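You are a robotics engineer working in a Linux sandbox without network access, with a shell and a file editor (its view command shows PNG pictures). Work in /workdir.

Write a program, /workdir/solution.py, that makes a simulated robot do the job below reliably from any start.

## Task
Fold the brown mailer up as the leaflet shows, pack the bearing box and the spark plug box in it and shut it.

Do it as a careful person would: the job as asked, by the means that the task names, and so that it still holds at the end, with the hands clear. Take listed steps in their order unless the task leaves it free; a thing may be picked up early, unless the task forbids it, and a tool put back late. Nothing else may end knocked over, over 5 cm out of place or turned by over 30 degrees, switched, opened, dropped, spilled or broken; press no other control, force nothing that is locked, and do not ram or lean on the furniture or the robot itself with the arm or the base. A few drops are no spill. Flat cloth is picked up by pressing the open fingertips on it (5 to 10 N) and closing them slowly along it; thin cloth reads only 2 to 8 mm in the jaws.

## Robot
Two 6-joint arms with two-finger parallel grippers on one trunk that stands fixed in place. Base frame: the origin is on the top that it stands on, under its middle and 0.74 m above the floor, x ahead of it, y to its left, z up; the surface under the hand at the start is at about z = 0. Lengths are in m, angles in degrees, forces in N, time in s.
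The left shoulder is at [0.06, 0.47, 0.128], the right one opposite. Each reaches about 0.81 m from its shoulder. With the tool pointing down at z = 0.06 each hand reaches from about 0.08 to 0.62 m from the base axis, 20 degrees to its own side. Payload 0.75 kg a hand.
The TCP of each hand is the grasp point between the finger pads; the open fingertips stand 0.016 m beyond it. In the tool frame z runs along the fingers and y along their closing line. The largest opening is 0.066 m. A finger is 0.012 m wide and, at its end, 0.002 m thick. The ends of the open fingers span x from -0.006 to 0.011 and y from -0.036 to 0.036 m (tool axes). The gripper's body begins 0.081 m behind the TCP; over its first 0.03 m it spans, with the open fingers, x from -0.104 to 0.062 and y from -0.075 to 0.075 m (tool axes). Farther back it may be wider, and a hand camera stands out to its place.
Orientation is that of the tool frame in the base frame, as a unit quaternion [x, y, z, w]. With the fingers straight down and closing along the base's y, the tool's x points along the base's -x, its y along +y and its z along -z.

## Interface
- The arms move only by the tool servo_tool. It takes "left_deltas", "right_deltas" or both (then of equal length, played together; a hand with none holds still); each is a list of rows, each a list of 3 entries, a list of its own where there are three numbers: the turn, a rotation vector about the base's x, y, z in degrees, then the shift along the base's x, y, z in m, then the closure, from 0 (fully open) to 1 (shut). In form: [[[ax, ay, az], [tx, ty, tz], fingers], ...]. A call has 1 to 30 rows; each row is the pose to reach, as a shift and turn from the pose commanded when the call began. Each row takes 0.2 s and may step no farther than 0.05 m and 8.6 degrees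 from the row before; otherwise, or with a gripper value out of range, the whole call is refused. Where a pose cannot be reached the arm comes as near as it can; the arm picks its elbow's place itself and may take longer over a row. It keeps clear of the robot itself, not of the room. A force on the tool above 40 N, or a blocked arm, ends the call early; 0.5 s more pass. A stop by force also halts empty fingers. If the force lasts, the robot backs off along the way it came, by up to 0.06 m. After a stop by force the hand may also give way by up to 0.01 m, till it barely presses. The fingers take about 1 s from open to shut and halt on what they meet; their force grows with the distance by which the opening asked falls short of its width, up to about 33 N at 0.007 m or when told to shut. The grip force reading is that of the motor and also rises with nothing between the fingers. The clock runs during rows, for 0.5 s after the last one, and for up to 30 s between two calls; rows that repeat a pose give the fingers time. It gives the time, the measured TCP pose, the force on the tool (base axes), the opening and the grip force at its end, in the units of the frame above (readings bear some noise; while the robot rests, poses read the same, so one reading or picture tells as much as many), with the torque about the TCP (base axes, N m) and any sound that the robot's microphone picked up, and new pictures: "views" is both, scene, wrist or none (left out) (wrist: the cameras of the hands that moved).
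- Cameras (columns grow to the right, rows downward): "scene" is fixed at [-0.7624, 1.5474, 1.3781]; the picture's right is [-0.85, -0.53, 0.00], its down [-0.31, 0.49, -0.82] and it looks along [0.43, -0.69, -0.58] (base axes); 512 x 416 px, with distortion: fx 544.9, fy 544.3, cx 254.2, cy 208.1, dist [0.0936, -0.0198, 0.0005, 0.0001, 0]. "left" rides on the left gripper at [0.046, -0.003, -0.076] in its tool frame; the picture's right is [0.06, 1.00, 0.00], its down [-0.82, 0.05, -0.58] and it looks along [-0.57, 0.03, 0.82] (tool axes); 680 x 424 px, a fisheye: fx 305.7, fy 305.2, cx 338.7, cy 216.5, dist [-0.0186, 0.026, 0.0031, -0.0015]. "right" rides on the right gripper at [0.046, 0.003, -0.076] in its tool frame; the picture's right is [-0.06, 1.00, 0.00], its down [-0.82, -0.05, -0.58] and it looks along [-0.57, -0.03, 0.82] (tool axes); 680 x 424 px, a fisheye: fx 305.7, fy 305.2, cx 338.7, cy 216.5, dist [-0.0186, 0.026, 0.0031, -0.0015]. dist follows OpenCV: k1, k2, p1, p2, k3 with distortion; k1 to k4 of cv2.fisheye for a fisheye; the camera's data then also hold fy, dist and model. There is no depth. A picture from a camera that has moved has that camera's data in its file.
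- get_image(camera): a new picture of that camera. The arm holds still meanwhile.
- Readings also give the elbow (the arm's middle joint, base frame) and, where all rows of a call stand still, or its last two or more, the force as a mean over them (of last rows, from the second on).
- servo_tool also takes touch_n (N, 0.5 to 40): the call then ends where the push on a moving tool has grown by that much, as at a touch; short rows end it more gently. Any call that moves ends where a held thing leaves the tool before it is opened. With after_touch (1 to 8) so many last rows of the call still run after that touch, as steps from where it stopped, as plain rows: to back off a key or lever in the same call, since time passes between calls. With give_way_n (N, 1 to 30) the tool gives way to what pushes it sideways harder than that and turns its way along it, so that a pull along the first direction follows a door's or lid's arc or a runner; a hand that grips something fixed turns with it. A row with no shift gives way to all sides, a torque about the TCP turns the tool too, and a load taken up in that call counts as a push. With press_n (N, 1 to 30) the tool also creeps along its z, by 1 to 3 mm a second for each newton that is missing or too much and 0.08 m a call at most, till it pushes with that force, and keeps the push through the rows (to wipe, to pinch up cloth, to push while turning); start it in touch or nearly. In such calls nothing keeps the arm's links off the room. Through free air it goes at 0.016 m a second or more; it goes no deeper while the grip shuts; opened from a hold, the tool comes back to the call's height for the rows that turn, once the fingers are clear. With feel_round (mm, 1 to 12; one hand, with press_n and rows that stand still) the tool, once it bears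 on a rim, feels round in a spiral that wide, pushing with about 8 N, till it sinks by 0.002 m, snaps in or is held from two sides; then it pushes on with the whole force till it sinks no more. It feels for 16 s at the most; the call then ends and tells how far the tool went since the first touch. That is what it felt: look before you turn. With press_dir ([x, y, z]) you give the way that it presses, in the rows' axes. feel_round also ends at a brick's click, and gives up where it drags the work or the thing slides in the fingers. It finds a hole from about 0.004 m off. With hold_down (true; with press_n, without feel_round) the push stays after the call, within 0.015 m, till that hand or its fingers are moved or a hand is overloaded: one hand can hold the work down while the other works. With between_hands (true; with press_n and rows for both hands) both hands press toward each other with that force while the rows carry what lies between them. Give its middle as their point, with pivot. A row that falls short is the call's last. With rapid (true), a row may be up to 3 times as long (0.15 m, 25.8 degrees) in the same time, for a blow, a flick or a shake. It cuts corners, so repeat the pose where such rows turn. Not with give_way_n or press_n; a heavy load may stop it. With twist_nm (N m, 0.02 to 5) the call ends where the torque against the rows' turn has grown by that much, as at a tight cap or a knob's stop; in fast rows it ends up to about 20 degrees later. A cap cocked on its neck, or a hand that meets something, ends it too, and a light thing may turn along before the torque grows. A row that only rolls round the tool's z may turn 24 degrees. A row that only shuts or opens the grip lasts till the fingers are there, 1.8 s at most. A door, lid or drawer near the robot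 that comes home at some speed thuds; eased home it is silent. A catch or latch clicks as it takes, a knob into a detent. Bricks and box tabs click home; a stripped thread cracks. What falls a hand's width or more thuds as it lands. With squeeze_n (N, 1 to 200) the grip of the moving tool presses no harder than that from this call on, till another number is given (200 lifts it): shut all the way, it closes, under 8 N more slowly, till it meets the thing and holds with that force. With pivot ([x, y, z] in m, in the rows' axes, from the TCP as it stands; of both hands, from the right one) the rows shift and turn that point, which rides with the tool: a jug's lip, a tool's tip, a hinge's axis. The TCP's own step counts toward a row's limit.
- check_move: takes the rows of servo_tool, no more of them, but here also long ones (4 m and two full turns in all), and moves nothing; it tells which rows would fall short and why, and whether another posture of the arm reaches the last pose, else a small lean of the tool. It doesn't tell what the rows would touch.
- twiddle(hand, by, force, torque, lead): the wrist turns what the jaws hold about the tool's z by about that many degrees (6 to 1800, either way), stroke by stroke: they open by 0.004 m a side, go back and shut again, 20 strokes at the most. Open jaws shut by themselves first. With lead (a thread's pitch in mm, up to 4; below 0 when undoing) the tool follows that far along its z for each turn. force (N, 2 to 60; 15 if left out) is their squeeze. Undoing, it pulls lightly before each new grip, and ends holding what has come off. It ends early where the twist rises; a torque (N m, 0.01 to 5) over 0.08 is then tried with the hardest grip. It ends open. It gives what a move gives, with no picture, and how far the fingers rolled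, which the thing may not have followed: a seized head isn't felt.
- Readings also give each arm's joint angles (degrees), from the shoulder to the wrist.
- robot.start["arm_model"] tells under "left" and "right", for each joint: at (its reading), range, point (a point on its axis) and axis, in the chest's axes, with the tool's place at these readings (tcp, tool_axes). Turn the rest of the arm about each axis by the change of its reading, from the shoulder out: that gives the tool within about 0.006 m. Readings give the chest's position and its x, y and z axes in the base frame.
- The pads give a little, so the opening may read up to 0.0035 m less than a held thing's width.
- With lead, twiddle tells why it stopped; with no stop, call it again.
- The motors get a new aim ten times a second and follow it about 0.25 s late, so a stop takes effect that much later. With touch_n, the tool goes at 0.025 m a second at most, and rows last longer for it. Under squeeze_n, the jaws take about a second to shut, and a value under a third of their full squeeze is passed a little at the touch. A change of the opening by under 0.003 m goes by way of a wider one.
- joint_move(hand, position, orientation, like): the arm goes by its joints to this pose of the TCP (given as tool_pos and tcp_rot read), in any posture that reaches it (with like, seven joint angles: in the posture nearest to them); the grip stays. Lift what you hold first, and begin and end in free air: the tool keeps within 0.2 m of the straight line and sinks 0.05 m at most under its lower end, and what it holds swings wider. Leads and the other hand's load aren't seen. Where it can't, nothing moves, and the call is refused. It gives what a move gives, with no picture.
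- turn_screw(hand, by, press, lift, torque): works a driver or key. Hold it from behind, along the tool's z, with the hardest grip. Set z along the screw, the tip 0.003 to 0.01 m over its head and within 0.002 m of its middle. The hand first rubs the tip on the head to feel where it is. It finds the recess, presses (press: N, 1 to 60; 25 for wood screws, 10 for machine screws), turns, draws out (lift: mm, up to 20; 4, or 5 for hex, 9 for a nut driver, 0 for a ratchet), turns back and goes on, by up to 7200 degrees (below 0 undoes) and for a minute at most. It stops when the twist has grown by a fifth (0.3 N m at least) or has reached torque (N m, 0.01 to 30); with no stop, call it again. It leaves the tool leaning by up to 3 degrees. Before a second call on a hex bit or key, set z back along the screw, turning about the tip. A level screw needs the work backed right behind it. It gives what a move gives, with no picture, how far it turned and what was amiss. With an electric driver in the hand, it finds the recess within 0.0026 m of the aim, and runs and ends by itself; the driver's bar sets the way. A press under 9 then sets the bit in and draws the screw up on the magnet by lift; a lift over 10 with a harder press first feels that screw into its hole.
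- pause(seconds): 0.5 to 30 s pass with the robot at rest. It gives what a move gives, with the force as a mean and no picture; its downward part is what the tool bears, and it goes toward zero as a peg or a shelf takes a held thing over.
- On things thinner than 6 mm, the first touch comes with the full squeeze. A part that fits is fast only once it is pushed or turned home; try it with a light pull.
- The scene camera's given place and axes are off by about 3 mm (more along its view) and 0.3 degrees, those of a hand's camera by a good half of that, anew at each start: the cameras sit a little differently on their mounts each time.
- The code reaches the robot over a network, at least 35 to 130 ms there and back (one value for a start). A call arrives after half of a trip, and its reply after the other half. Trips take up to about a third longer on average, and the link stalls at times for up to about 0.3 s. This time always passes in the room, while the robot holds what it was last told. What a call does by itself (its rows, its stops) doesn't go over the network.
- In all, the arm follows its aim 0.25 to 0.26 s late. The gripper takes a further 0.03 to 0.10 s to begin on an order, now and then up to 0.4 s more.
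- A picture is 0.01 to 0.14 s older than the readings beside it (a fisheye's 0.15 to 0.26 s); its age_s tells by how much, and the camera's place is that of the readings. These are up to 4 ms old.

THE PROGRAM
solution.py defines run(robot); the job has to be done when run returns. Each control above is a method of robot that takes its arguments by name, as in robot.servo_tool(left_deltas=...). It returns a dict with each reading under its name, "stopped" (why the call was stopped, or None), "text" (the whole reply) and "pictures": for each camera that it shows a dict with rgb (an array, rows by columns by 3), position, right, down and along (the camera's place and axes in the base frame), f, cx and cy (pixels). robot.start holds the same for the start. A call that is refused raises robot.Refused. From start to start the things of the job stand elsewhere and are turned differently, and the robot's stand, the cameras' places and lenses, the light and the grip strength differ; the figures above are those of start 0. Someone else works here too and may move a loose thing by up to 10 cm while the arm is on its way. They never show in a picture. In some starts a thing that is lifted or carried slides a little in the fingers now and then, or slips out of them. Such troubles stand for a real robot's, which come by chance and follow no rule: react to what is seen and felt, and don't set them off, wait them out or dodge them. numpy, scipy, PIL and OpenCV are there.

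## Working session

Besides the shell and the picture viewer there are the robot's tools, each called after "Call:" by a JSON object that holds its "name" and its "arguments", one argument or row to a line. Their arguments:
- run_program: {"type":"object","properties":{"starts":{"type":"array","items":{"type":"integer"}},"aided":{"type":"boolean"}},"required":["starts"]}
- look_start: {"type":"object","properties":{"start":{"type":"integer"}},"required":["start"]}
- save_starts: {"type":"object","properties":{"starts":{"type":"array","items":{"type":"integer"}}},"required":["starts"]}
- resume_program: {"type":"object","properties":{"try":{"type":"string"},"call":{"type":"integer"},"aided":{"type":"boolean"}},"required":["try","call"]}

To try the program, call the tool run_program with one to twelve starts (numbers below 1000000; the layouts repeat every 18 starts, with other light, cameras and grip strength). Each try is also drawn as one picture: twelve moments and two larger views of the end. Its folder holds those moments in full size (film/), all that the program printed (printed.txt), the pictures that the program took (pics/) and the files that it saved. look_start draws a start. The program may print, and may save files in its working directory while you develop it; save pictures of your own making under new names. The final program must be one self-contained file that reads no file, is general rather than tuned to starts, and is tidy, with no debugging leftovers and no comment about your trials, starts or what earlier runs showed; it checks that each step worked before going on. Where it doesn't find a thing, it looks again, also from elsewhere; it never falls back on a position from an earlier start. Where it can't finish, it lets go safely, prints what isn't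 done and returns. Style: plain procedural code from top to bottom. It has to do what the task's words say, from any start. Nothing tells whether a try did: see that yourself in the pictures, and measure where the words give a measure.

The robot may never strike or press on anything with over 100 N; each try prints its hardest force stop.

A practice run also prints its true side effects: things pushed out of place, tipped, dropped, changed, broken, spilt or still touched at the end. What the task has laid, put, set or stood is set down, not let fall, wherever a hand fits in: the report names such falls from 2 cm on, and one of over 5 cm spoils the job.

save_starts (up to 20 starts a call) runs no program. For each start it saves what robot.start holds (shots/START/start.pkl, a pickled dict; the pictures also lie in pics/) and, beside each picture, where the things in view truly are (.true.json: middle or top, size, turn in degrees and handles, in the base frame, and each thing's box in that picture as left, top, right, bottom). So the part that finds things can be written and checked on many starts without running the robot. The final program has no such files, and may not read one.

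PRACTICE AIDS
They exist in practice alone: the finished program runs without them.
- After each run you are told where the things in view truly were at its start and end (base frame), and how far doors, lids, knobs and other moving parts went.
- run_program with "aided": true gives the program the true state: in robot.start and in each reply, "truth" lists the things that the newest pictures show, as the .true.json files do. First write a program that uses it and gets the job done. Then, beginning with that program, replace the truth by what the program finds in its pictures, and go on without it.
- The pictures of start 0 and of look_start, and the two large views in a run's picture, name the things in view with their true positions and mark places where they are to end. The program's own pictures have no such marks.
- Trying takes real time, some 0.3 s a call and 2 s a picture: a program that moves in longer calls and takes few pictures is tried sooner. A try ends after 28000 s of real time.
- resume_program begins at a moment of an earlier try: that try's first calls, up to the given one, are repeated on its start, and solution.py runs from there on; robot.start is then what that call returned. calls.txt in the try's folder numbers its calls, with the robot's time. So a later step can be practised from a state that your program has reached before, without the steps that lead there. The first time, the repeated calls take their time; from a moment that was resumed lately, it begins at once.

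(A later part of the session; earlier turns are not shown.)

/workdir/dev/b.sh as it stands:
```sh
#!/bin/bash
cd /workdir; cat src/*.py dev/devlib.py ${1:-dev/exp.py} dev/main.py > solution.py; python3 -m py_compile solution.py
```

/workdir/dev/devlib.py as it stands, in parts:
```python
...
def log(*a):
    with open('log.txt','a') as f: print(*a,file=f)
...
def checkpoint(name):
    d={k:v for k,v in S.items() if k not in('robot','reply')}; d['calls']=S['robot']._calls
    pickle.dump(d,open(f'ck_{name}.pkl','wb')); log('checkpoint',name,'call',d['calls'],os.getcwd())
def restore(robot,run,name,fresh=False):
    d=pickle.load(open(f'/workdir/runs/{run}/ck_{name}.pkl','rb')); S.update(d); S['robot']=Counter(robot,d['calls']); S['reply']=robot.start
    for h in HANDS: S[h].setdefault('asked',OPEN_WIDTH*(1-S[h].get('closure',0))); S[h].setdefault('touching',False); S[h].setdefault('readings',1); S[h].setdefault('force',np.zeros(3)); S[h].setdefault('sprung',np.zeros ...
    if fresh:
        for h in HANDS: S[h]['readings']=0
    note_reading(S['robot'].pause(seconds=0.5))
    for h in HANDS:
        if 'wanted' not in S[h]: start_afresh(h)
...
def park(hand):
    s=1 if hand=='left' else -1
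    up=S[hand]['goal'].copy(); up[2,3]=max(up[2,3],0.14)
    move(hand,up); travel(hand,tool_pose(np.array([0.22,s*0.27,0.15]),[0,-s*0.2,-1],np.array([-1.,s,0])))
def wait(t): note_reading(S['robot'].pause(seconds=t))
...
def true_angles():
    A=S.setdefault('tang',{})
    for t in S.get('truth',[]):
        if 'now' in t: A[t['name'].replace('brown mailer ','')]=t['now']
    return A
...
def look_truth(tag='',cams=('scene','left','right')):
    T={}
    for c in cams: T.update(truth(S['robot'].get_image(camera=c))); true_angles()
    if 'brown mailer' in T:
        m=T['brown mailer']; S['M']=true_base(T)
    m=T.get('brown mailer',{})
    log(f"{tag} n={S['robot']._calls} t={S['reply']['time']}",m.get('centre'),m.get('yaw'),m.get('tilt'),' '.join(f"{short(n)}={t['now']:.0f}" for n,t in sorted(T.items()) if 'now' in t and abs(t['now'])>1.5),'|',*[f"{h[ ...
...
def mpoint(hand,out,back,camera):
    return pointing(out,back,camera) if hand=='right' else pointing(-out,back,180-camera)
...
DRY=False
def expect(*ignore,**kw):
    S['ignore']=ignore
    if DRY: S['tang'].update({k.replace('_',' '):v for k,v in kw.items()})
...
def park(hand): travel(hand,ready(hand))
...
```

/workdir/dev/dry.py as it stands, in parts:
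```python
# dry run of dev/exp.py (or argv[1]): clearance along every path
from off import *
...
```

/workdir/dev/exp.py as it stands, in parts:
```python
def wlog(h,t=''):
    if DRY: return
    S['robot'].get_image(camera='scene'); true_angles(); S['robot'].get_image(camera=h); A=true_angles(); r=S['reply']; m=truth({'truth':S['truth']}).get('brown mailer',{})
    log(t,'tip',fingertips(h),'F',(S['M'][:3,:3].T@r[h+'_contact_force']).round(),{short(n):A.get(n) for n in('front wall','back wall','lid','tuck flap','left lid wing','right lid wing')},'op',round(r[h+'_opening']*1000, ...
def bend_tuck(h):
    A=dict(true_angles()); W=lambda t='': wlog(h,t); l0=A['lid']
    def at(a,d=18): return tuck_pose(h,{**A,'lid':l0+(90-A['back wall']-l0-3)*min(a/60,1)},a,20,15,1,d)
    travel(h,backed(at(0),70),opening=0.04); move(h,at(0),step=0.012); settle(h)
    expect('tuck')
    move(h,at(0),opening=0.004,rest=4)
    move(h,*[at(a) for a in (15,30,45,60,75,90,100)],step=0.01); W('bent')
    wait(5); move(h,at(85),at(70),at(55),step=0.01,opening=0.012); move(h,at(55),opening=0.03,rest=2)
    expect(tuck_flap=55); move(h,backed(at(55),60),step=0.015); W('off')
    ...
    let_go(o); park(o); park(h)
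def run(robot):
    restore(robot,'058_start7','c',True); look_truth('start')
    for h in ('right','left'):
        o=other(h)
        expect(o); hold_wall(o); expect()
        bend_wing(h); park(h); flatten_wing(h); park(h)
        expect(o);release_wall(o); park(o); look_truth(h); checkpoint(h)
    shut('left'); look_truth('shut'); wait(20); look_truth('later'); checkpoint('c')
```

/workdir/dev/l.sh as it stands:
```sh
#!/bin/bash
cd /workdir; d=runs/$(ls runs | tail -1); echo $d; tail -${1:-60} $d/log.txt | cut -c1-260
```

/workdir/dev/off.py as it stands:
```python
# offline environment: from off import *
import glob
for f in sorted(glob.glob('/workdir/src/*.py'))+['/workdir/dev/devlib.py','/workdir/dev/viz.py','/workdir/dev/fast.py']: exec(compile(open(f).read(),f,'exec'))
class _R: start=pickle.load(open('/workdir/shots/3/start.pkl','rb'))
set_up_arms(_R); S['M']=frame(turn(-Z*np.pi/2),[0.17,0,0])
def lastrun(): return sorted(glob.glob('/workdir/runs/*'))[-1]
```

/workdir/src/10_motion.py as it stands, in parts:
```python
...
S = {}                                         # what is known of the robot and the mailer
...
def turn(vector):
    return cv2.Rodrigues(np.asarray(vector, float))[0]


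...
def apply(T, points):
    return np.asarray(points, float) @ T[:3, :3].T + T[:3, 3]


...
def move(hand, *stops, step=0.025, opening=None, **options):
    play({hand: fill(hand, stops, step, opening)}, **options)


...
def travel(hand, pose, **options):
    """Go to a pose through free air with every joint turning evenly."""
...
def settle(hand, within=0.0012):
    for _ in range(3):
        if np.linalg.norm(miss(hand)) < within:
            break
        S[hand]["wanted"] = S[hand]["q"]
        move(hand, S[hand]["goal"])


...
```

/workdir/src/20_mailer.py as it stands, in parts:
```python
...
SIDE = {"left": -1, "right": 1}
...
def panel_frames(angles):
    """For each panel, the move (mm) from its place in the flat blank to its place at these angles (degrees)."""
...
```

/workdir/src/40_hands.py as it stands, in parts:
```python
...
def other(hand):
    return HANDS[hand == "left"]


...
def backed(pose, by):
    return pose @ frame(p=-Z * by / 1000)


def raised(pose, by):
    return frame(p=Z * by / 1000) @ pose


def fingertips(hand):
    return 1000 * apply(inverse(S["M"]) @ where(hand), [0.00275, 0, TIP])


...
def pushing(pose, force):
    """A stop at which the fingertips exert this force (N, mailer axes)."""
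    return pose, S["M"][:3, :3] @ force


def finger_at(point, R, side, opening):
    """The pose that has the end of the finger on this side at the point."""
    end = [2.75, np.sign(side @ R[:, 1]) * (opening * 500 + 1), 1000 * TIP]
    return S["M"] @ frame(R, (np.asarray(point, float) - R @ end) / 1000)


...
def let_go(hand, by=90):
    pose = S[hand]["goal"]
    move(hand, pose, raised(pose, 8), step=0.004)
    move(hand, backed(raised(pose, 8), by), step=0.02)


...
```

```bash
cd /workdir; dev/l.sh | sed "s/[{}':,]//g" | cut -c1-170
```

```text
runs/061_start7
start n=634 t=1070.5 [0.258 0.008 0.002] -94.0 0 bw=84 fw=85 lfe=90 liw=98 llw=6 low=90 lwt=81 lid=11 riw=95 row=90 | l[ 0.3 -0.1  0.3] r[2.5 1.9 7.1]
bent tip [ 71.4  41.4 128.4] F [13. -4. -5.] fw 85.4 bw 84.3 lid 4.0 tf -0.3 llw 6.1 rlw 111.6 op 3.7 2.0 [0.259 0.005 0.004] -94.0
off tip [108.6  15.6 189.7] F [-4. -0. -1.] fw 85.4 bw 84.3 lid 10.2 tf -0.3 llw 6.1 rlw 63.1 op 29.6 0.0 [0.259 0.005 0.002] -93.0
at tip [118.6  66.  114.8] F [ 4. -3. -0.] fw 85.4 bw 84.3 lid 10.2 tf -0.3 llw 6.2 rlw 63.0 op 63.6 0.0 [0.259 0.005 0.002] -94.0
(65 75 90) tip [ 86.8  53.  113.9] F [ 4. -1. -2.] fw 85.4 bw 84.3 lid 12.6 tf -0.3 llw 6.2 rlw 93.1 op 63.6 0.0 [0.259 0.005 0.003] -94.0
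(105 125) tip [ 65.5  59.4 112.9] F [ 5. -2. -3.] fw 85.4 bw 84.3 lid 9.6 tf -0.3 llw 6.2 rlw 123.3 op 63.6 0.1 [0.259 0.005 0.003] -93.0
pinch tip [ 47.9  52.9 117. ] F [ 2. -4. -2.] fw 85.4 bw 84.3 lid 14.1 tf -0.3 llw 6.2 rlw 166.9 op 14.8 0.9 [0.258 0.004 0.003] -94.0
open tip [ 47.3  29.  114.5] F [ 0.  1. -4.] fw 85.4 bw 84.3 lid 13.5 tf -0.3 llw 6.2 rlw 96.8 op 64.8 0.2 [0.258 0.004 0.002] -94.0
off tip [120.1  32.2 167.2] F [-1. -2. -4.] fw 85.4 bw 84.5 lid 14.0 tf -0.3 llw 6.2 rlw 96.8 op 64.4 0.0 [0.258 0.004 0.002] -94.0
right n=681 t=1161.2 [0.258 0.004 0.002] -94.0 0 bw=84 fw=85 lfe=90 liw=98 llw=6 low=90 lwt=81 lid=14 rbe=90 riw=95 rlw=97 row=90 rwt=84 | l[-0.6  0.3 -0.2] r[ 0.1 -0.3  
checkpoint right call 681 /workdir/runs/061_start7
bent tip [-72.3  43.1 130.9] F [-16.  -6.  -5.] fw 85.4 bw 84.4 lid 7.1 tf -0.3 llw 111.3 rlw 96.6 op 5.2 1.3 [0.258 0.005 0.004] -94.0
off tip [-108.9   18.1  190.9] F [ 0.  0. -4.] fw 85.3 bw 84.4 lid 9.5 tf -0.3 llw 62.7 rlw 96.6 op 30.0 0.0 [0.259 0.005 0.002] -94.0
at tip [-117.4   68.1  114.7] F [-0.  2.  1.] fw 85.3 bw 84.4 lid 9.5 tf -0.3 llw 62.7 rlw 96.6 op 64.0 0.0 [0.259 0.005 0.002] -94.0
(65 75 90) tip [-84.9  53.9 114.7] F [-1.  3.  2.] fw 85.3 bw 84.4 lid 11.2 tf -0.3 llw 93.8 rlw 96.6 op 64.0 0.1 [0.259 0.004 0.002] -94.0
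(105 125) tip [-64.1  58.4 113.2] F [-3. -2. -2.] fw 85.3 bw 84.4 lid 8.3 tf -0.3 llw 123.3 rlw 96.6 op 64.4 0.6 [0.259 0.004 0.003] -94.0
pinch tip [-46.5  52.7 117.7] F [-1. -3. -3.] fw 85.3 bw 84.4 lid 9.6 tf -0.3 llw 163.1 rlw 96.6 op 16.3 1.3 [0.258 0.005 0.003] -94.0
open tip [-47.1  28.2 114.2] F [ 2.  4. -2.] fw 85.3 bw 84.4 lid 12.0 tf -0.3 llw 94.3 rlw 96.6 op 64.0 0.0 [0.258 0.004 0.002] -94.0
off tip [-119.3   32.1  167. ] F [ 2.  4. -2.] fw 85.3 bw 84.6 lid 12.3 tf -0.3 llw 94.3 rlw 96.6 op 64.0 0.1 [0.258 0.004 0.002] -94.0
left n=729 t=1251.9 [0.258 0.006 0.002] -94.0 0 lbe=90 lfe=90 liw=98 llw=94 low=90 lwt=81 lid=12 rbe=90 rfe=90 riw=95 rlw=96 row=90 rwt=84 | l[-1.1  0.5  0.9] r[0.6 1.  0
checkpoint left call 729 /workdir/runs/061_start7
held tip [94.2 -7.7 65. ] F [ 0.  1. 15.] fw 85.3 bw 84.5 lid 12.3 tf -0.3 llw 94.3 rlw 96.5 op 59.6 0.0 [0.258 0.006 0.002] -94.0
bent tip [-19.4  48.7 171.6] F [-3. -2.  3.] fw 85.3 bw 83.7 lid 9.8 tf 86.7 llw 94.3 rlw 96.5 op 4.1 2.9 [0.259 0.006 0.002] -95.0
off tip [-34.7   6.4 213.4] F [ 1.  1. -4.] fw 85.3 bw 83.7 lid 11.4 tf 47.3 llw 94.2 rlw 96.5 op 30.0 0.0 [0.259 0.006 0.002] -95.0
checkpoint t call 750 /workdir/runs/061_start7
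(11.100000000000009 67.3) tip [ 29.8  24.  172.5] F [-6. -4. -0.] fw 85.3 bw 83.7 lid 19.9 tf 75.7 llw 94.2 rlw 96.5 op 0.0 24.2 [0.259 0.006 0.002] -95.0
(20 95) tip [ 28.7  10.5 160.2] F [-0. -1.  7.] fw 85.3 bw 83.7 lid 27.7 tf 91.1 llw 94.2 rlw 96.5 op 0.0 24.3 [0.259 0.006 0.002] -95.0
(40 100) tip [ 27.7 -18.6 137.7] F [-8. -7.  4.] fw 85.3 bw 83.6 lid 46.5 tf 87.8 llw 94.2 rlw 96.5 op 0.0 24.2 [0.259 0.006 0.002] -95.0
(58 100) tip [ 24.9 -35.8 106.7] F [-5. -7.  3.] fw 85.3 bw 83.3 lid 66.6 tf 82.6 llw 94.2 rlw 96.5 op 0.0 24.3 [0.266 0.008 0.003] -98.0
(73 97) tip [ 23.9 -45.1  82.5] F [-9. -6.  2.] fw 85.3 bw 83.3 lid 80.3 tf 68.9 llw 94.2 rlw 96.5 op 0.0 24.6 [0.267 0.008 0.004] -99.0
checkpoint i call 767 /workdir/runs/061_start7
off tip [ 29.5 -64.9  88.2] F [-1. -1. -3.] fw 85.3 bw 83.4 lid 71.0 tf 60.0 llw 94.2 rlw 96.5 op 0.0 24.3 [0.267 0.008 0.002] -99.0
73 tip [ -2.2 -18.7  98. ] F [-2. -1. -1.] fw 85.3 bw 83.4 lid 63.6 tf 59.7 llw 94.1 rlw 96.5 op 0.0 24.3 [0.325 0.014 0.002] -104.0
85 tip [ -6.2 -27.7  69.1] F [-2. -1. -1.] fw 85.2 bw 83.4 lid 43.2 tf 52.4 llw 94.1 rlw 96.4 op 0.0 24.8 [0.33 0.012 0.002] -104.0
96 tip [ -8.2 -28.4  48.5] F [3. 4. 1.] fw 85.2 bw 83.4 lid 43.2 tf 52.4 llw 94.1 rlw 96.4 op 0.0 24.1 [0.33 0.012 0.002] -104.0
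97 tip [-12.9 -30.3  38.2] F [-6. -3. -2.] fw 85.2 bw 83.5 lid 43.2 tf 52.4 llw 94.1 rlw 96.4 op 0.0 25.0 [0.33 0.012 0.002] -104.0
off tip [ -0.1 -25.9 122. ] F [ 0. -0. -3.] fw 85.2 bw 83.5 lid 43.2 tf 52.4 llw 94.1 rlw 96.4 op 0.0 24.8 [0.33 0.012 0.002] -104.0
shut n=794 t=1352.3 [0.33 0.012 0.002] -104.0 0 bw=84 fw=85 lbe=90 lfe=90 liw=98 llw=94 low=90 lwt=81 lid=43 rfe=90 riw=95 rlw=96 row=90 rwt=84 tf=52 | l[-1.8 -0.7  3.1] 
later n=798 t=1373.1 [0.33 0.012 0.002] -104.0 0 bw=84 fw=85 lbe=90 liw=98 llw=94 low=90 lwt=81 lid=43 rlw=96 row=90 rwt=84 tf=52 | l[-1.7 -0.2  3.2] r[-1.2  0.  -0.1]
checkpoint c call 798 /workdir/runs/061_start7
```

```bash
cd /workdir; cp dev/exp.py dev/shut_exp.py; python3 - <<'E'
s=open('dev/exp.py').read()
s=s[:s.index('def bend_tuck')]+'''def run(robot):
    restore(robot,'061_start7','t',False); look_truth('start',('scene',))
    h='left'; o=other(h); s=SIDE[h]; A=dict(true_angles()); W=lambda t='': (wlog(h,t),DRY or log('      holder',fingertips(o)))
    def R(phi): return turn(X*np.radians(phi))@mpoint(h,25,0,0)
    def at(l,a,f,phi,op,off=0,d=43):
        T=panel_frames({**A,'back wall':84,'lid':l,'tuck flap':a})['tuck flap']
        return (*pushing(finger_at(apply(T,[-25*s,229.2+d,-off-4]),R(phi),-Y+(-Z if phi>30 else 0),op),T[:3,2]*f),op)
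    l0=A['lid']+A['back wall']-84; a0=A['tuck flap']
    st=at(l0,a0,0,-5,0,15)
    travel(h,backed(st[0],50),opening=0); move(h,st,step=0.012); settle(h); expect('tuck','lid')
    for l,a,phi,op in ((l0+3,a0+20,0,0),(20,95,15,0),(40,105,35,0.02),(56,105,50,0.052),(66,105,55,0.052),(74,103,55,0.052)):
        move(h,at(l,a,6,phi,op),step=0.005); W((l,a))
    checkpoint('i')
    def top(l,f,op=0.064,v=212):
        T=panel_frames({**A,'back wall':84,'lid':l})['lid']; return (*pushing(finger_at(apply(T,[-25*s,v,-1]),R(55),Z,op),T[:3,2]*f),op)
    move(h,at(74,92,0,55,0.052),step=0.003); W('eased')
    move(h,top(76,2,0.056,218),step=0.003); W('A on')
    for l,f in ((85,6),(96,10),(97,14)):
        move(h,top(l,f,v=215),step=0.004); W(l)
    wait(5); move(h,top(96,0),step=0.005); move(h,raised(backed(S[h]['goal'],30),10),step=0.005); W('off')
    move(h,raised(backed(S[h]['goal'],30),40))
    let_go(o); park(o); park(h)
    look_truth('shut'); wait(20); look_truth('later'); checkpoint('c')
'''
open('dev/exp.py','w').write(s)
E
cd dev && python3 dry.py | cut -c1-150; cd .. && dev/b.sh
```

```text
l run 16 finger-1/fw:-5@100 [ 89  20 110 -83  45  43]
l run 20 finger-1/fw:1@33 [ 90  19 110 -82  46  43]
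l run 24 rail/mastfoot:8@100 [ 94  20 114 -84  48  50]
l run 25 bracket/mast:-2@100 rail/mastfoot:7@33 [ 98  11 115 -75  53  40]
```

Call:
{"name": "resume_program", "arguments": {
  "try": "runs/061_start7",
  "call": 750,
  "aided": true
}}

```text
start 7: the program ran to its end; ended at 1329 s after 36 calls; force stops 1, the hardest at 48 N; side effects: mailer right side is still touched; picture: runs/062_start7/film.png
truly, at the start (base frame, m): brown mailer middle [0.175, 0.055, 0.002], turned 107.0 degrees; bearing box middle [0.296, 0.347, 0.009], turned -43.0 degrees; brown mailer inside top [0.171, 0.053, 0.003], turned 107.0 degrees; spark plug box middle [0.167, -0.367, 0.011], turned 121.0 degrees; brown mailer left front ear middle [0.291, -0.03, 0.002], turned to -0.0 degrees (shut 90.0, open 0.0); brown mailer left wall top middle [0.222, -0.098, 0.002], turned to 0.0 degrees (shut 90.0, open 0.0); brown mailer left inner wall middle [0.232, -0.131, 0.002], turned to 0.0 degrees (shut 90.0, open 0.0); brown mailer left outer wall middle [0.211, -0.065, 0.002], turned to -0.0 degrees (shut 90.0, open 0.0); brown mailer right front ear middle [0.224, 0.19, 0.002], turned to -0.0 degrees (shut 90.0, open 0.0); brown mailer front wall middle [0.259, 0.08, 0.002], turned to 0.0 degrees (shut 90.0, open 0.0); brown mailer left back ear middle [0.126, -0.081, 0.002], turned to 0.0 degrees (shut 90.0, open 0.0); brown mailer right wall top middle [0.128, 0.207, 0.002], turned to 0.0 degrees (shut 90.0, open 0.0); brown mailer right outer wall middle [0.138, 0.174, 0.002], turned to -0.0 degrees (shut 90.0, open 0.0); brown mailer right inner wall middle [0.118, 0.24, 0.002], turned to 0.0 degrees (shut 90.0, open 0.0); brown mailer back wall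 middle [0.09, 0.029, 0.002], turned to -0.0 degrees (shut 90.0, open 0.0); brown mailer left lid wing middle [0.038, -0.097, 0.002], turned to 0.0 degrees (shut 90.0, open 0.0)
truly, at the end (base frame, m): brown mailer middle [0.259, 0.006, 0.002], turned -95.0 degrees; bearing box middle [0.296, 0.347, 0.009], turned -43.0 degrees; brown mailer inside top [0.263, 0.006, 0.003], turned -95.0 degrees; spark plug box middle [0.167, -0.367, 0.011], turned 121.0 degrees; brown mailer right wall top middle [0.252, -0.083, 0.065], turned to 84.4 degrees (shut 90.0, open 0.0); brown mailer right outer wall middle [0.251, -0.087, 0.033], turned to 89.8 degrees (shut 90.0, open 0.0); brown mailer right inner wall middle [0.252, -0.08, 0.034], turned to 94.9 degrees (shut 90.0, open 0.0); brown mailer right front ear middle [0.218, -0.081, 0.034], turned to 89.6 degrees (shut 90.0, open 0.0); brown mailer right back ear middle [0.286, -0.086, 0.034], turned to 89.6 degrees (shut 90.0, open 0.0); brown mailer right lid wing middle [0.287, -0.076, 0.117], turned to 95.7 degrees (shut 90.0, open 0.0); brown mailer front wall middle [0.2, 0.011, 0.033], turned to 85.3 degrees (shut 90.0, open 0.0); brown mailer tuck flap middle [0.284, 0.004, 0.181], turned to 68.5 degrees (shut 90.0, open 0.0); brown mailer lid middle [0.316, 0.002, 0.119], turned to 12.1 degrees (shut 90.0, open 0.0); brown mailer left wall top middle [0.266, 0.096, 0.065], turned to 81.3 degrees (shut 90.0, open 0.0); brown mailer left front ear middle [0.232, 0.099, 0.034], turned to 89.5 degrees (shut 90.0, open 0.0); brown mailer back wall middle [0.319, 0.002, 0.033], turned to 83.7 degrees (shut 90.0, open 0.0)
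truly, parts that move: brown mailer left front ear turns from 90 (shut) to 0 (open) degrees: -0 at the start, -0 to 90 on the way, 89.5 at the end; brown mailer left wall top turns from 90 (shut) to 0 (open) degrees: 0 at the start, 0 to 82 on the way, 81.3 at the end; brown mailer left inner wall turns from 90 (shut) to 0 (open) degrees: 0 at the start, 0 to 99.3 on the way, 97.9 at the end; brown mailer left outer wall turns from 90 (shut) to 0 (open) degrees: -0 at the start, -0 to 90.4 on the way, 89.6 at the end; brown mailer right front ear turns from 90 (shut) to 0 (open) degrees: -0 at the start, -0 to 89.6 on the way, 89.6 at the end; brown mailer front wall turns from 90 (shut) to 0 (open) degrees: 0 at the start, 0 to 85.4 on the way, 85.3 at the end; brown mailer left back ear turns from 90 (shut) to 0 (open) degrees: 0 at the start, 0 to 0 on the way, 0 at the end; brown mailer right wall top turns from 90 (shut) to 0 (open) degrees: 0 at the start, 0 to 84.4 on the way, 84.4 at the end
```

```bash
cd /workdir; dev/l.sh | sed "s/[{}':,]//g" | cut -c1-170
```

```text
runs/062_start7
start n=752 t=1297.3 [0.259 0.006 0.002] -95.0 0 bw=84 fw=85 lfe=90 liw=98 llw=94 low=90 lwt=81 lid=11 rlw=96 row=90 tf=47 | l[-1.   0.5  0.2] r[-0.7 -4.5 -6.9]
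(14.100000000000009 67.3) tip [ 24.7   6.5 174.2] F [9. 7. 6.] fw 85.3 bw 83.7 lid 20.1 tf 74.1 llw 94.2 rlw 96.5 op 0.0 24.5 [0.259 0.006 0.002] -95.0
      holder [95.7 -7.8 63.2]
(20 95) tip [ 23.4  -4.3 151.9] F [ 0. -0.  2.] fw 85.3 bw 83.7 lid 27.5 tf 98.9 llw 94.2 rlw 96.5 op 0.0 24.9 [0.259 0.006 0.002] -95.0
      holder [95.7 -7.8 63.2]
(40 105) tip [ 20.8 -15.4 129.2] F [-0. -1.  3.] fw 85.3 bw 83.7 lid 28.6 tf 117.5 llw 94.2 rlw 95.7 op 20.4 0.6 [0.259 0.006 0.002] -95.0
      holder [95.7 -7.8 63.2]
(56 105) tip [ 19.4 -17.3 118.2] F [-2. -0.  2.] fw 85.3 bw 83.7 lid 22.0 tf 118.5 llw 94.2 rlw 95.7 op 51.8 1.0 [0.259 0.006 0.002] -95.0
      holder [95.7 -7.8 63.2]
(66 105) tip [ 18.4 -23.2 101.3] F [-5. -0.  0.] fw 85.3 bw 83.7 lid 12.1 tf 68.5 llw 94.2 rlw 95.7 op 51.4 0.1 [0.259 0.006 0.002] -95.0
      holder [95.7 -7.8 63.1]
(74 103) tip [ 18.5 -26.3  83.8] F [-3. -1. -1.] fw 85.3 bw 83.7 lid 12.1 tf 68.5 llw 94.2 rlw 95.7 op 51.4 0.0 [0.259 0.006 0.002] -95.0
      holder [95.7 -7.8 63.1]
checkpoint i call 775 /workdir/runs/062_start7
eased tip [ 22.8 -41.2  84.8] F [ 6.  1. -2.] fw 85.2 bw 83.7 lid 12.1 tf 68.5 llw 94.2 rlw 95.7 op 51.4 0.0 [0.259 0.006 0.002] -95.0
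      holder [95.7 -7.8 63.1]
A on tip [ 23.4 -41.7  85.9] F [-13.   1.   9.] fw 85.2 bw 83.7 lid 12.1 tf 68.5 llw 94.2 rlw 95.7 op 54.4 0.0 [0.259 0.006 0.002] -95.0
      holder [95.7 -7.8 63.1]
Traceback (most recent call last)
  File "solution.py" line 693 in run
    try _run(robot)
  File "solution.py" line 684 in run
    move(htop(lfv=215)step=0.004); W(l)
  File "solution.py" line 244 in move
    play(hand fill(hand stops step opening) **options)
  File "solution.py" line 219 in play
    raise Failed(trouble)
<run_path>.Failed stopped in row 5 (left hand) the force on the tool passed its limit at 48 N (the readings are from after the stop); the commanded pose is now the measur

crash n=786 t=1329.0 [0.259 0.006 0.002] -95.0 0 bw=84 fw=85 lfe=90 llw=94 lwt=81 lid=12 rbe=90 rfe=90 riw=95 rlw=96 row=90 rwt=84 tf=68 | l[-0.   0.2 -0.2] r[-1.  -4.8 -
```

```bash
cd /workdir; python3 - <<'E'
s=open('dev/exp.py').read()
s=s[:s.index('def run')]+'''def run(robot):
    restore(robot,'061_start7','t',False); look_truth('start',('scene',))
    h='left'; o=other(h); s=SIDE[h]; A=dict(true_angles()); W=lambda t='': (wlog(h,t),DRY or log('      holder',fingertips(o)))
    def R(phi): return turn(X*np.radians(phi))@mpoint(h,25,0,0)
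    def on(l,phi,op,f=(0,0,0),up=0,v=215):
        T=panel_frames({'back wall':84,'lid':l})['lid']
        return (*pushing(finger_at(apply(T,[-20*s,v+up,-1]),R(phi),Y+Z,op),T[:3,:3]@f),op)
    def vee(l,up=0,f=(0,-3,1.5)): return on(l,l-6-10,0.037,f,up)
    l0=max(A['lid']+A['back wall']-84,15)
    st=vee(l0,70,(0,0,0))
    travel(h,st[0],opening=0.037); move(h,vee(l0,50,(0,0,0)),step=0.012); settle(h); expect('tuck','lid')
    move(h,vee(l0+5,20,(0,-2,0)),step=0.005); W('half')
    for l in (25,40,56,66,74):
        move(h,vee(l),step=0.005); W(l)
    checkpoint('i')
    move(h,on(74,40,0.04,(0,0,2)),on(76,20,0.058,(0,0,2)),step=0.004); W('turned')
    for l,f in ((85,5),(96,8),(97,14)):
        move(h,on(l,20,0.058,(0,0,f),v=212),step=0.004); W(l)
    wait(5); move(h,on(96,20,0.058,v=212),step=0.005); move(h,backed(S[h]['goal'],60),step=0.008); W('off')
    let_go(o); park(o); park(h)
    look_truth('shut'); wait(20); look_truth('later'); checkpoint('c')
'''
open('dev/exp.py','w').write(s)
E
cd dev && python3 dry.py | cut -c1-150; cd .. && dev/b.sh
```

```text
l run 18 finger-1/fw:9@100 [ 90  20 112 -87  47  46]
```

Call:
{"name": "resume_program", "arguments": {
  "try": "runs/061_start7",
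  "call": 750,
  "aided": true
}}

```text
start 7: the program ran to its end; ended at 1374 s after 53 calls; force stops 0; side effects: none; picture: runs/063_start7/film.png
truly, at the start (base frame, m): brown mailer middle [0.175, 0.055, 0.002], turned 107.0 degrees; bearing box middle [0.296, 0.347, 0.009], turned -43.0 degrees; brown mailer inside top [0.171, 0.053, 0.003], turned 107.0 degrees; spark plug box middle [0.167, -0.367, 0.011], turned 121.0 degrees; brown mailer left front ear middle [0.291, -0.03, 0.002], turned to -0.0 degrees (shut 90.0, open 0.0); brown mailer left wall top middle [0.222, -0.098, 0.002], turned to 0.0 degrees (shut 90.0, open 0.0); brown mailer left inner wall middle [0.232, -0.131, 0.002], turned to 0.0 degrees (shut 90.0, open 0.0); brown mailer left outer wall middle [0.211, -0.065, 0.002], turned to -0.0 degrees (shut 90.0, open 0.0); brown mailer right front ear middle [0.224, 0.19, 0.002], turned to -0.0 degrees (shut 90.0, open 0.0); brown mailer front wall middle [0.259, 0.08, 0.002], turned to 0.0 degrees (shut 90.0, open 0.0); brown mailer left back ear middle [0.126, -0.081, 0.002], turned to 0.0 degrees (shut 90.0, open 0.0); brown mailer right wall top middle [0.128, 0.207, 0.002], turned to 0.0 degrees (shut 90.0, open 0.0); brown mailer right outer wall middle [0.138, 0.174, 0.002], turned to -0.0 degrees (shut 90.0, open 0.0); brown mailer right inner wall middle [0.118, 0.24, 0.002], turned to 0.0 degrees (shut 90.0, open 0.0); brown mailer back wall middle [0.09, 0.029, 0.002], turned to -0.0 degrees (shut 90.0, open 0.0); brown mailer left lid wing middle [0.038, -0.097, 0.002], turned to 0.0 degrees (shut 90.0, open 0.0)
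truly, at the end (base frame, m): brown mailer middle [0.299, 0.017, 0.002], turned -108.0 degrees; bearing box middle [0.296, 0.347, 0.009], turned -43.0 degrees; brown mailer inside top [0.303, 0.016, 0.003], turned -108.0 degrees; spark plug box middle [0.167, -0.367, 0.011], turned 121.0 degrees; brown mailer left front ear middle [0.295, 0.114, 0.034], turned to 89.5 degrees (shut 90.0, open 0.0); brown mailer left wall top middle [0.327, 0.103, 0.065], turned to 81.3 degrees (shut 90.0, open 0.0); brown mailer left lid wing middle [0.33, 0.092, 0.081], turned to 94.0 degrees (shut 90.0, open 0.0); brown mailer right wall top middle [0.272, -0.068, 0.065], turned to 82.5 degrees (shut 90.0, open 0.0); brown mailer right lid wing middle [0.28, -0.06, 0.081], turned to 96.3 degrees (shut 90.0, open 0.0); brown mailer left outer wall middle [0.328, 0.106, 0.033], turned to 89.6 degrees (shut 90.0, open 0.0); brown mailer right outer wall middle [0.271, -0.071, 0.033], turned to 89.5 degrees (shut 90.0, open 0.0); brown mailer tuck flap middle [0.252, 0.033, 0.128], turned to 48.1 degrees (shut 90.0, open 0.0); brown mailer right back ear middle [0.305, -0.079, 0.034], turned to 89.4 degrees (shut 90.0, open 0.0); brown mailer right inner wall middle [0.273, -0.065, 0.034], turned to 96.8 degrees (shut 90.0, open 0.0); brown mailer front wall middle [0.243, 0.036, 0.033], turned to 84.5 degrees (shut 90.0, open 0.0); brown mailer lid middle [0.319, 0.011, 0.099], turned to 57.4 degrees (shut 90.0, open 0.0)
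truly, parts that move: brown mailer left front ear turns from 90 (shut) to 0 (open) degrees: -0 at the start, -0 to 89.5 on the way, 89.5 at the end; brown mailer left wall top turns from 90 (shut) to 0 (open) degrees: 0 at the start, 0 to 81.4 on the way, 81.3 at the end; brown mailer left inner wall turns from 90 (shut) to 0 (open) degrees: 0 at the start, 0 to 97.9 on the way, 97.9 at the end; brown mailer left outer wall turns from 90 (shut) to 0 (open) degrees: -0 at the start, -0 to 89.6 on the way, 89.6 at the end; brown mailer right front ear turns from 90 (shut) to 0 (open) degrees: -0 at the start, -0 to 91 on the way, 89.5 at the end; brown mailer front wall turns from 90 (shut) to 0 (open) degrees: 0 at the start, 0 to 85.3 on the way, 84.5 at the end; brown mailer left back ear turns from 90 (shut) to 0 (open) degrees: 0 at the start, 0 to 0 on the way, 0 at the end; brown mailer right wall top turns from 90 (shut) to 0 (open) degrees: 0 at the start, 0 to 84.4 on the way, 82.5 at the end
```

```bash
cd /workdir; dev/l.sh | sed "s/[{}':,]//g" | cut -c1-170
```

```text
runs/063_start7
start n=752 t=1297.3 [0.259 0.006 0.002] -95.0 0 bw=84 fw=85 llw=94 lwt=81 lid=11 rbe=90 rfe=90 riw=95 rlw=96 row=90 rwt=84 tf=47 | l[-1.   0.5  0.2] r[-0.7 -4.5 -6.9]
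half tip [ 18.6  20.7 178.9] F [2. 3. 7.] fw 85.3 bw 83.7 lid 13.9 tf 54.9 llw 94.2 rlw 96.5 op 37.4 0.7 [0.259 0.006 0.002] -95.0
      holder [95.7 -7.8 63.2]
25 tip [ 18.4  16.9 175. ] F [-11.  -6.  14.] fw 85.3 bw 83.5 lid 15.7 tf 60.9 llw 94.2 rlw 96.5 op 37.7 2.8 [0.259 0.006 0.002] -95.0
      holder [95.7 -7.8 63.2]
40 tip [ 19.8  -4.4 160.9] F [-11.  -7.  17.] fw 85.3 bw 83.3 lid 27.7 tf 66.1 llw 94.2 rlw 96.5 op 38.5 4.8 [0.26 0.006 0.003] -95.0
      holder [96.  -7.7 62.6]
56 tip [ 20.4 -24.3 139.5] F [-21. -11.  17.] fw 85.3 bw 83.3 lid 41.6 tf 69.9 llw 94.2 rlw 96.5 op 39.6 7.5 [0.262 0.007 0.004] -96.0
      holder [96.7 -7.  62.3]
66 tip [ 21.4 -36.9 116.7] F [-15. -14.  17.] fw 85.3 bw 83.3 lid 57.2 tf 66.7 llw 94.2 rlw 96.5 op 40.0 9.4 [0.266 0.006 0.007] -97.0
      holder [97.9 -3.3 63. ]
74 tip [ 18.5 -40.9  86.7] F [-13. -11.   7.] fw 85.3 bw 83.1 lid 71.2 tf 59.5 llw 94.2 rlw 96.5 op 40.0 10.0 [0.276 0.001 0.002] -99.0
      holder [100.1   2.5  62. ]
checkpoint i call 775 /workdir/runs/063_start7
turned tip [ 19.8 -56.3  83.9] F [8. 1. 2.] fw 85.2 bw 83.4 lid 78.2 tf 52.3 llw 94.1 rlw 96.4 op 57.7 0.1 [0.285 0.004 0.002] -104.0
      holder [99.3 -2.2 59.4]
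85 tip [ 17.3 -58.3  66.1] F [ 4. -1.  4.] fw 85.2 bw 83.5 lid 86.8 tf 50.3 llw 94.1 rlw 96.4 op 58.1 0.0 [0.287 0.004 0.002] -104.0
      holder [100.   -9.6  50.1]
96 tip [ 17.8 -58.4  60.2] F [-11.  -3.  11.] fw 85.2 bw 83.3 lid 90.6 tf 35.0 llw 94.1 rlw 96.4 op 58.5 1.4 [0.289 0.002 0.002] -103.0
      holder [100.6 -10.3  49.1]
97 tip [ 17.6 -58.8  59.1] F [-10.  -5.  18.] fw 84.4 bw 83.3 lid 91.9 tf 27.5 llw 94.1 rlw 96.4 op 58.5 1.5 [0.289 0.002 0.002] -103.0
      holder [101.  -10.6  48.6]
off tip [ -6.1 -75.9 101.9] F [ 1. -0. -4.] fw 84.5 bw 83.8 lid 64.7 tf 43.8 llw 94.1 rlw 96.4 op 58.1 0.0 [0.291 0.004 0.002] -104.0
      holder [101.9 -12.   46.9]
shut n=799 t=1353.4 [0.299 0.017 0.002] -108.0 0 fw=84 lfe=90 liw=98 llw=94 low=90 lwt=81 lid=57 rbe=89 rfe=90 riw=97 rlw=96 row=90 rwt=82 tf=48 | l[-0.5  0.3 -0. ] r[0. 
later n=803 t=1374.2 [0.299 0.017 0.002] -108.0 0 fw=84 lfe=90 llw=94 low=90 lwt=81 lid=57 rbe=89 riw=97 rlw=96 row=90 rwt=82 tf=48 | l[-0.4  0.1  0.8] r[-0.1  0.2  0.9]
checkpoint c call 803 /workdir/runs/063_start7
```

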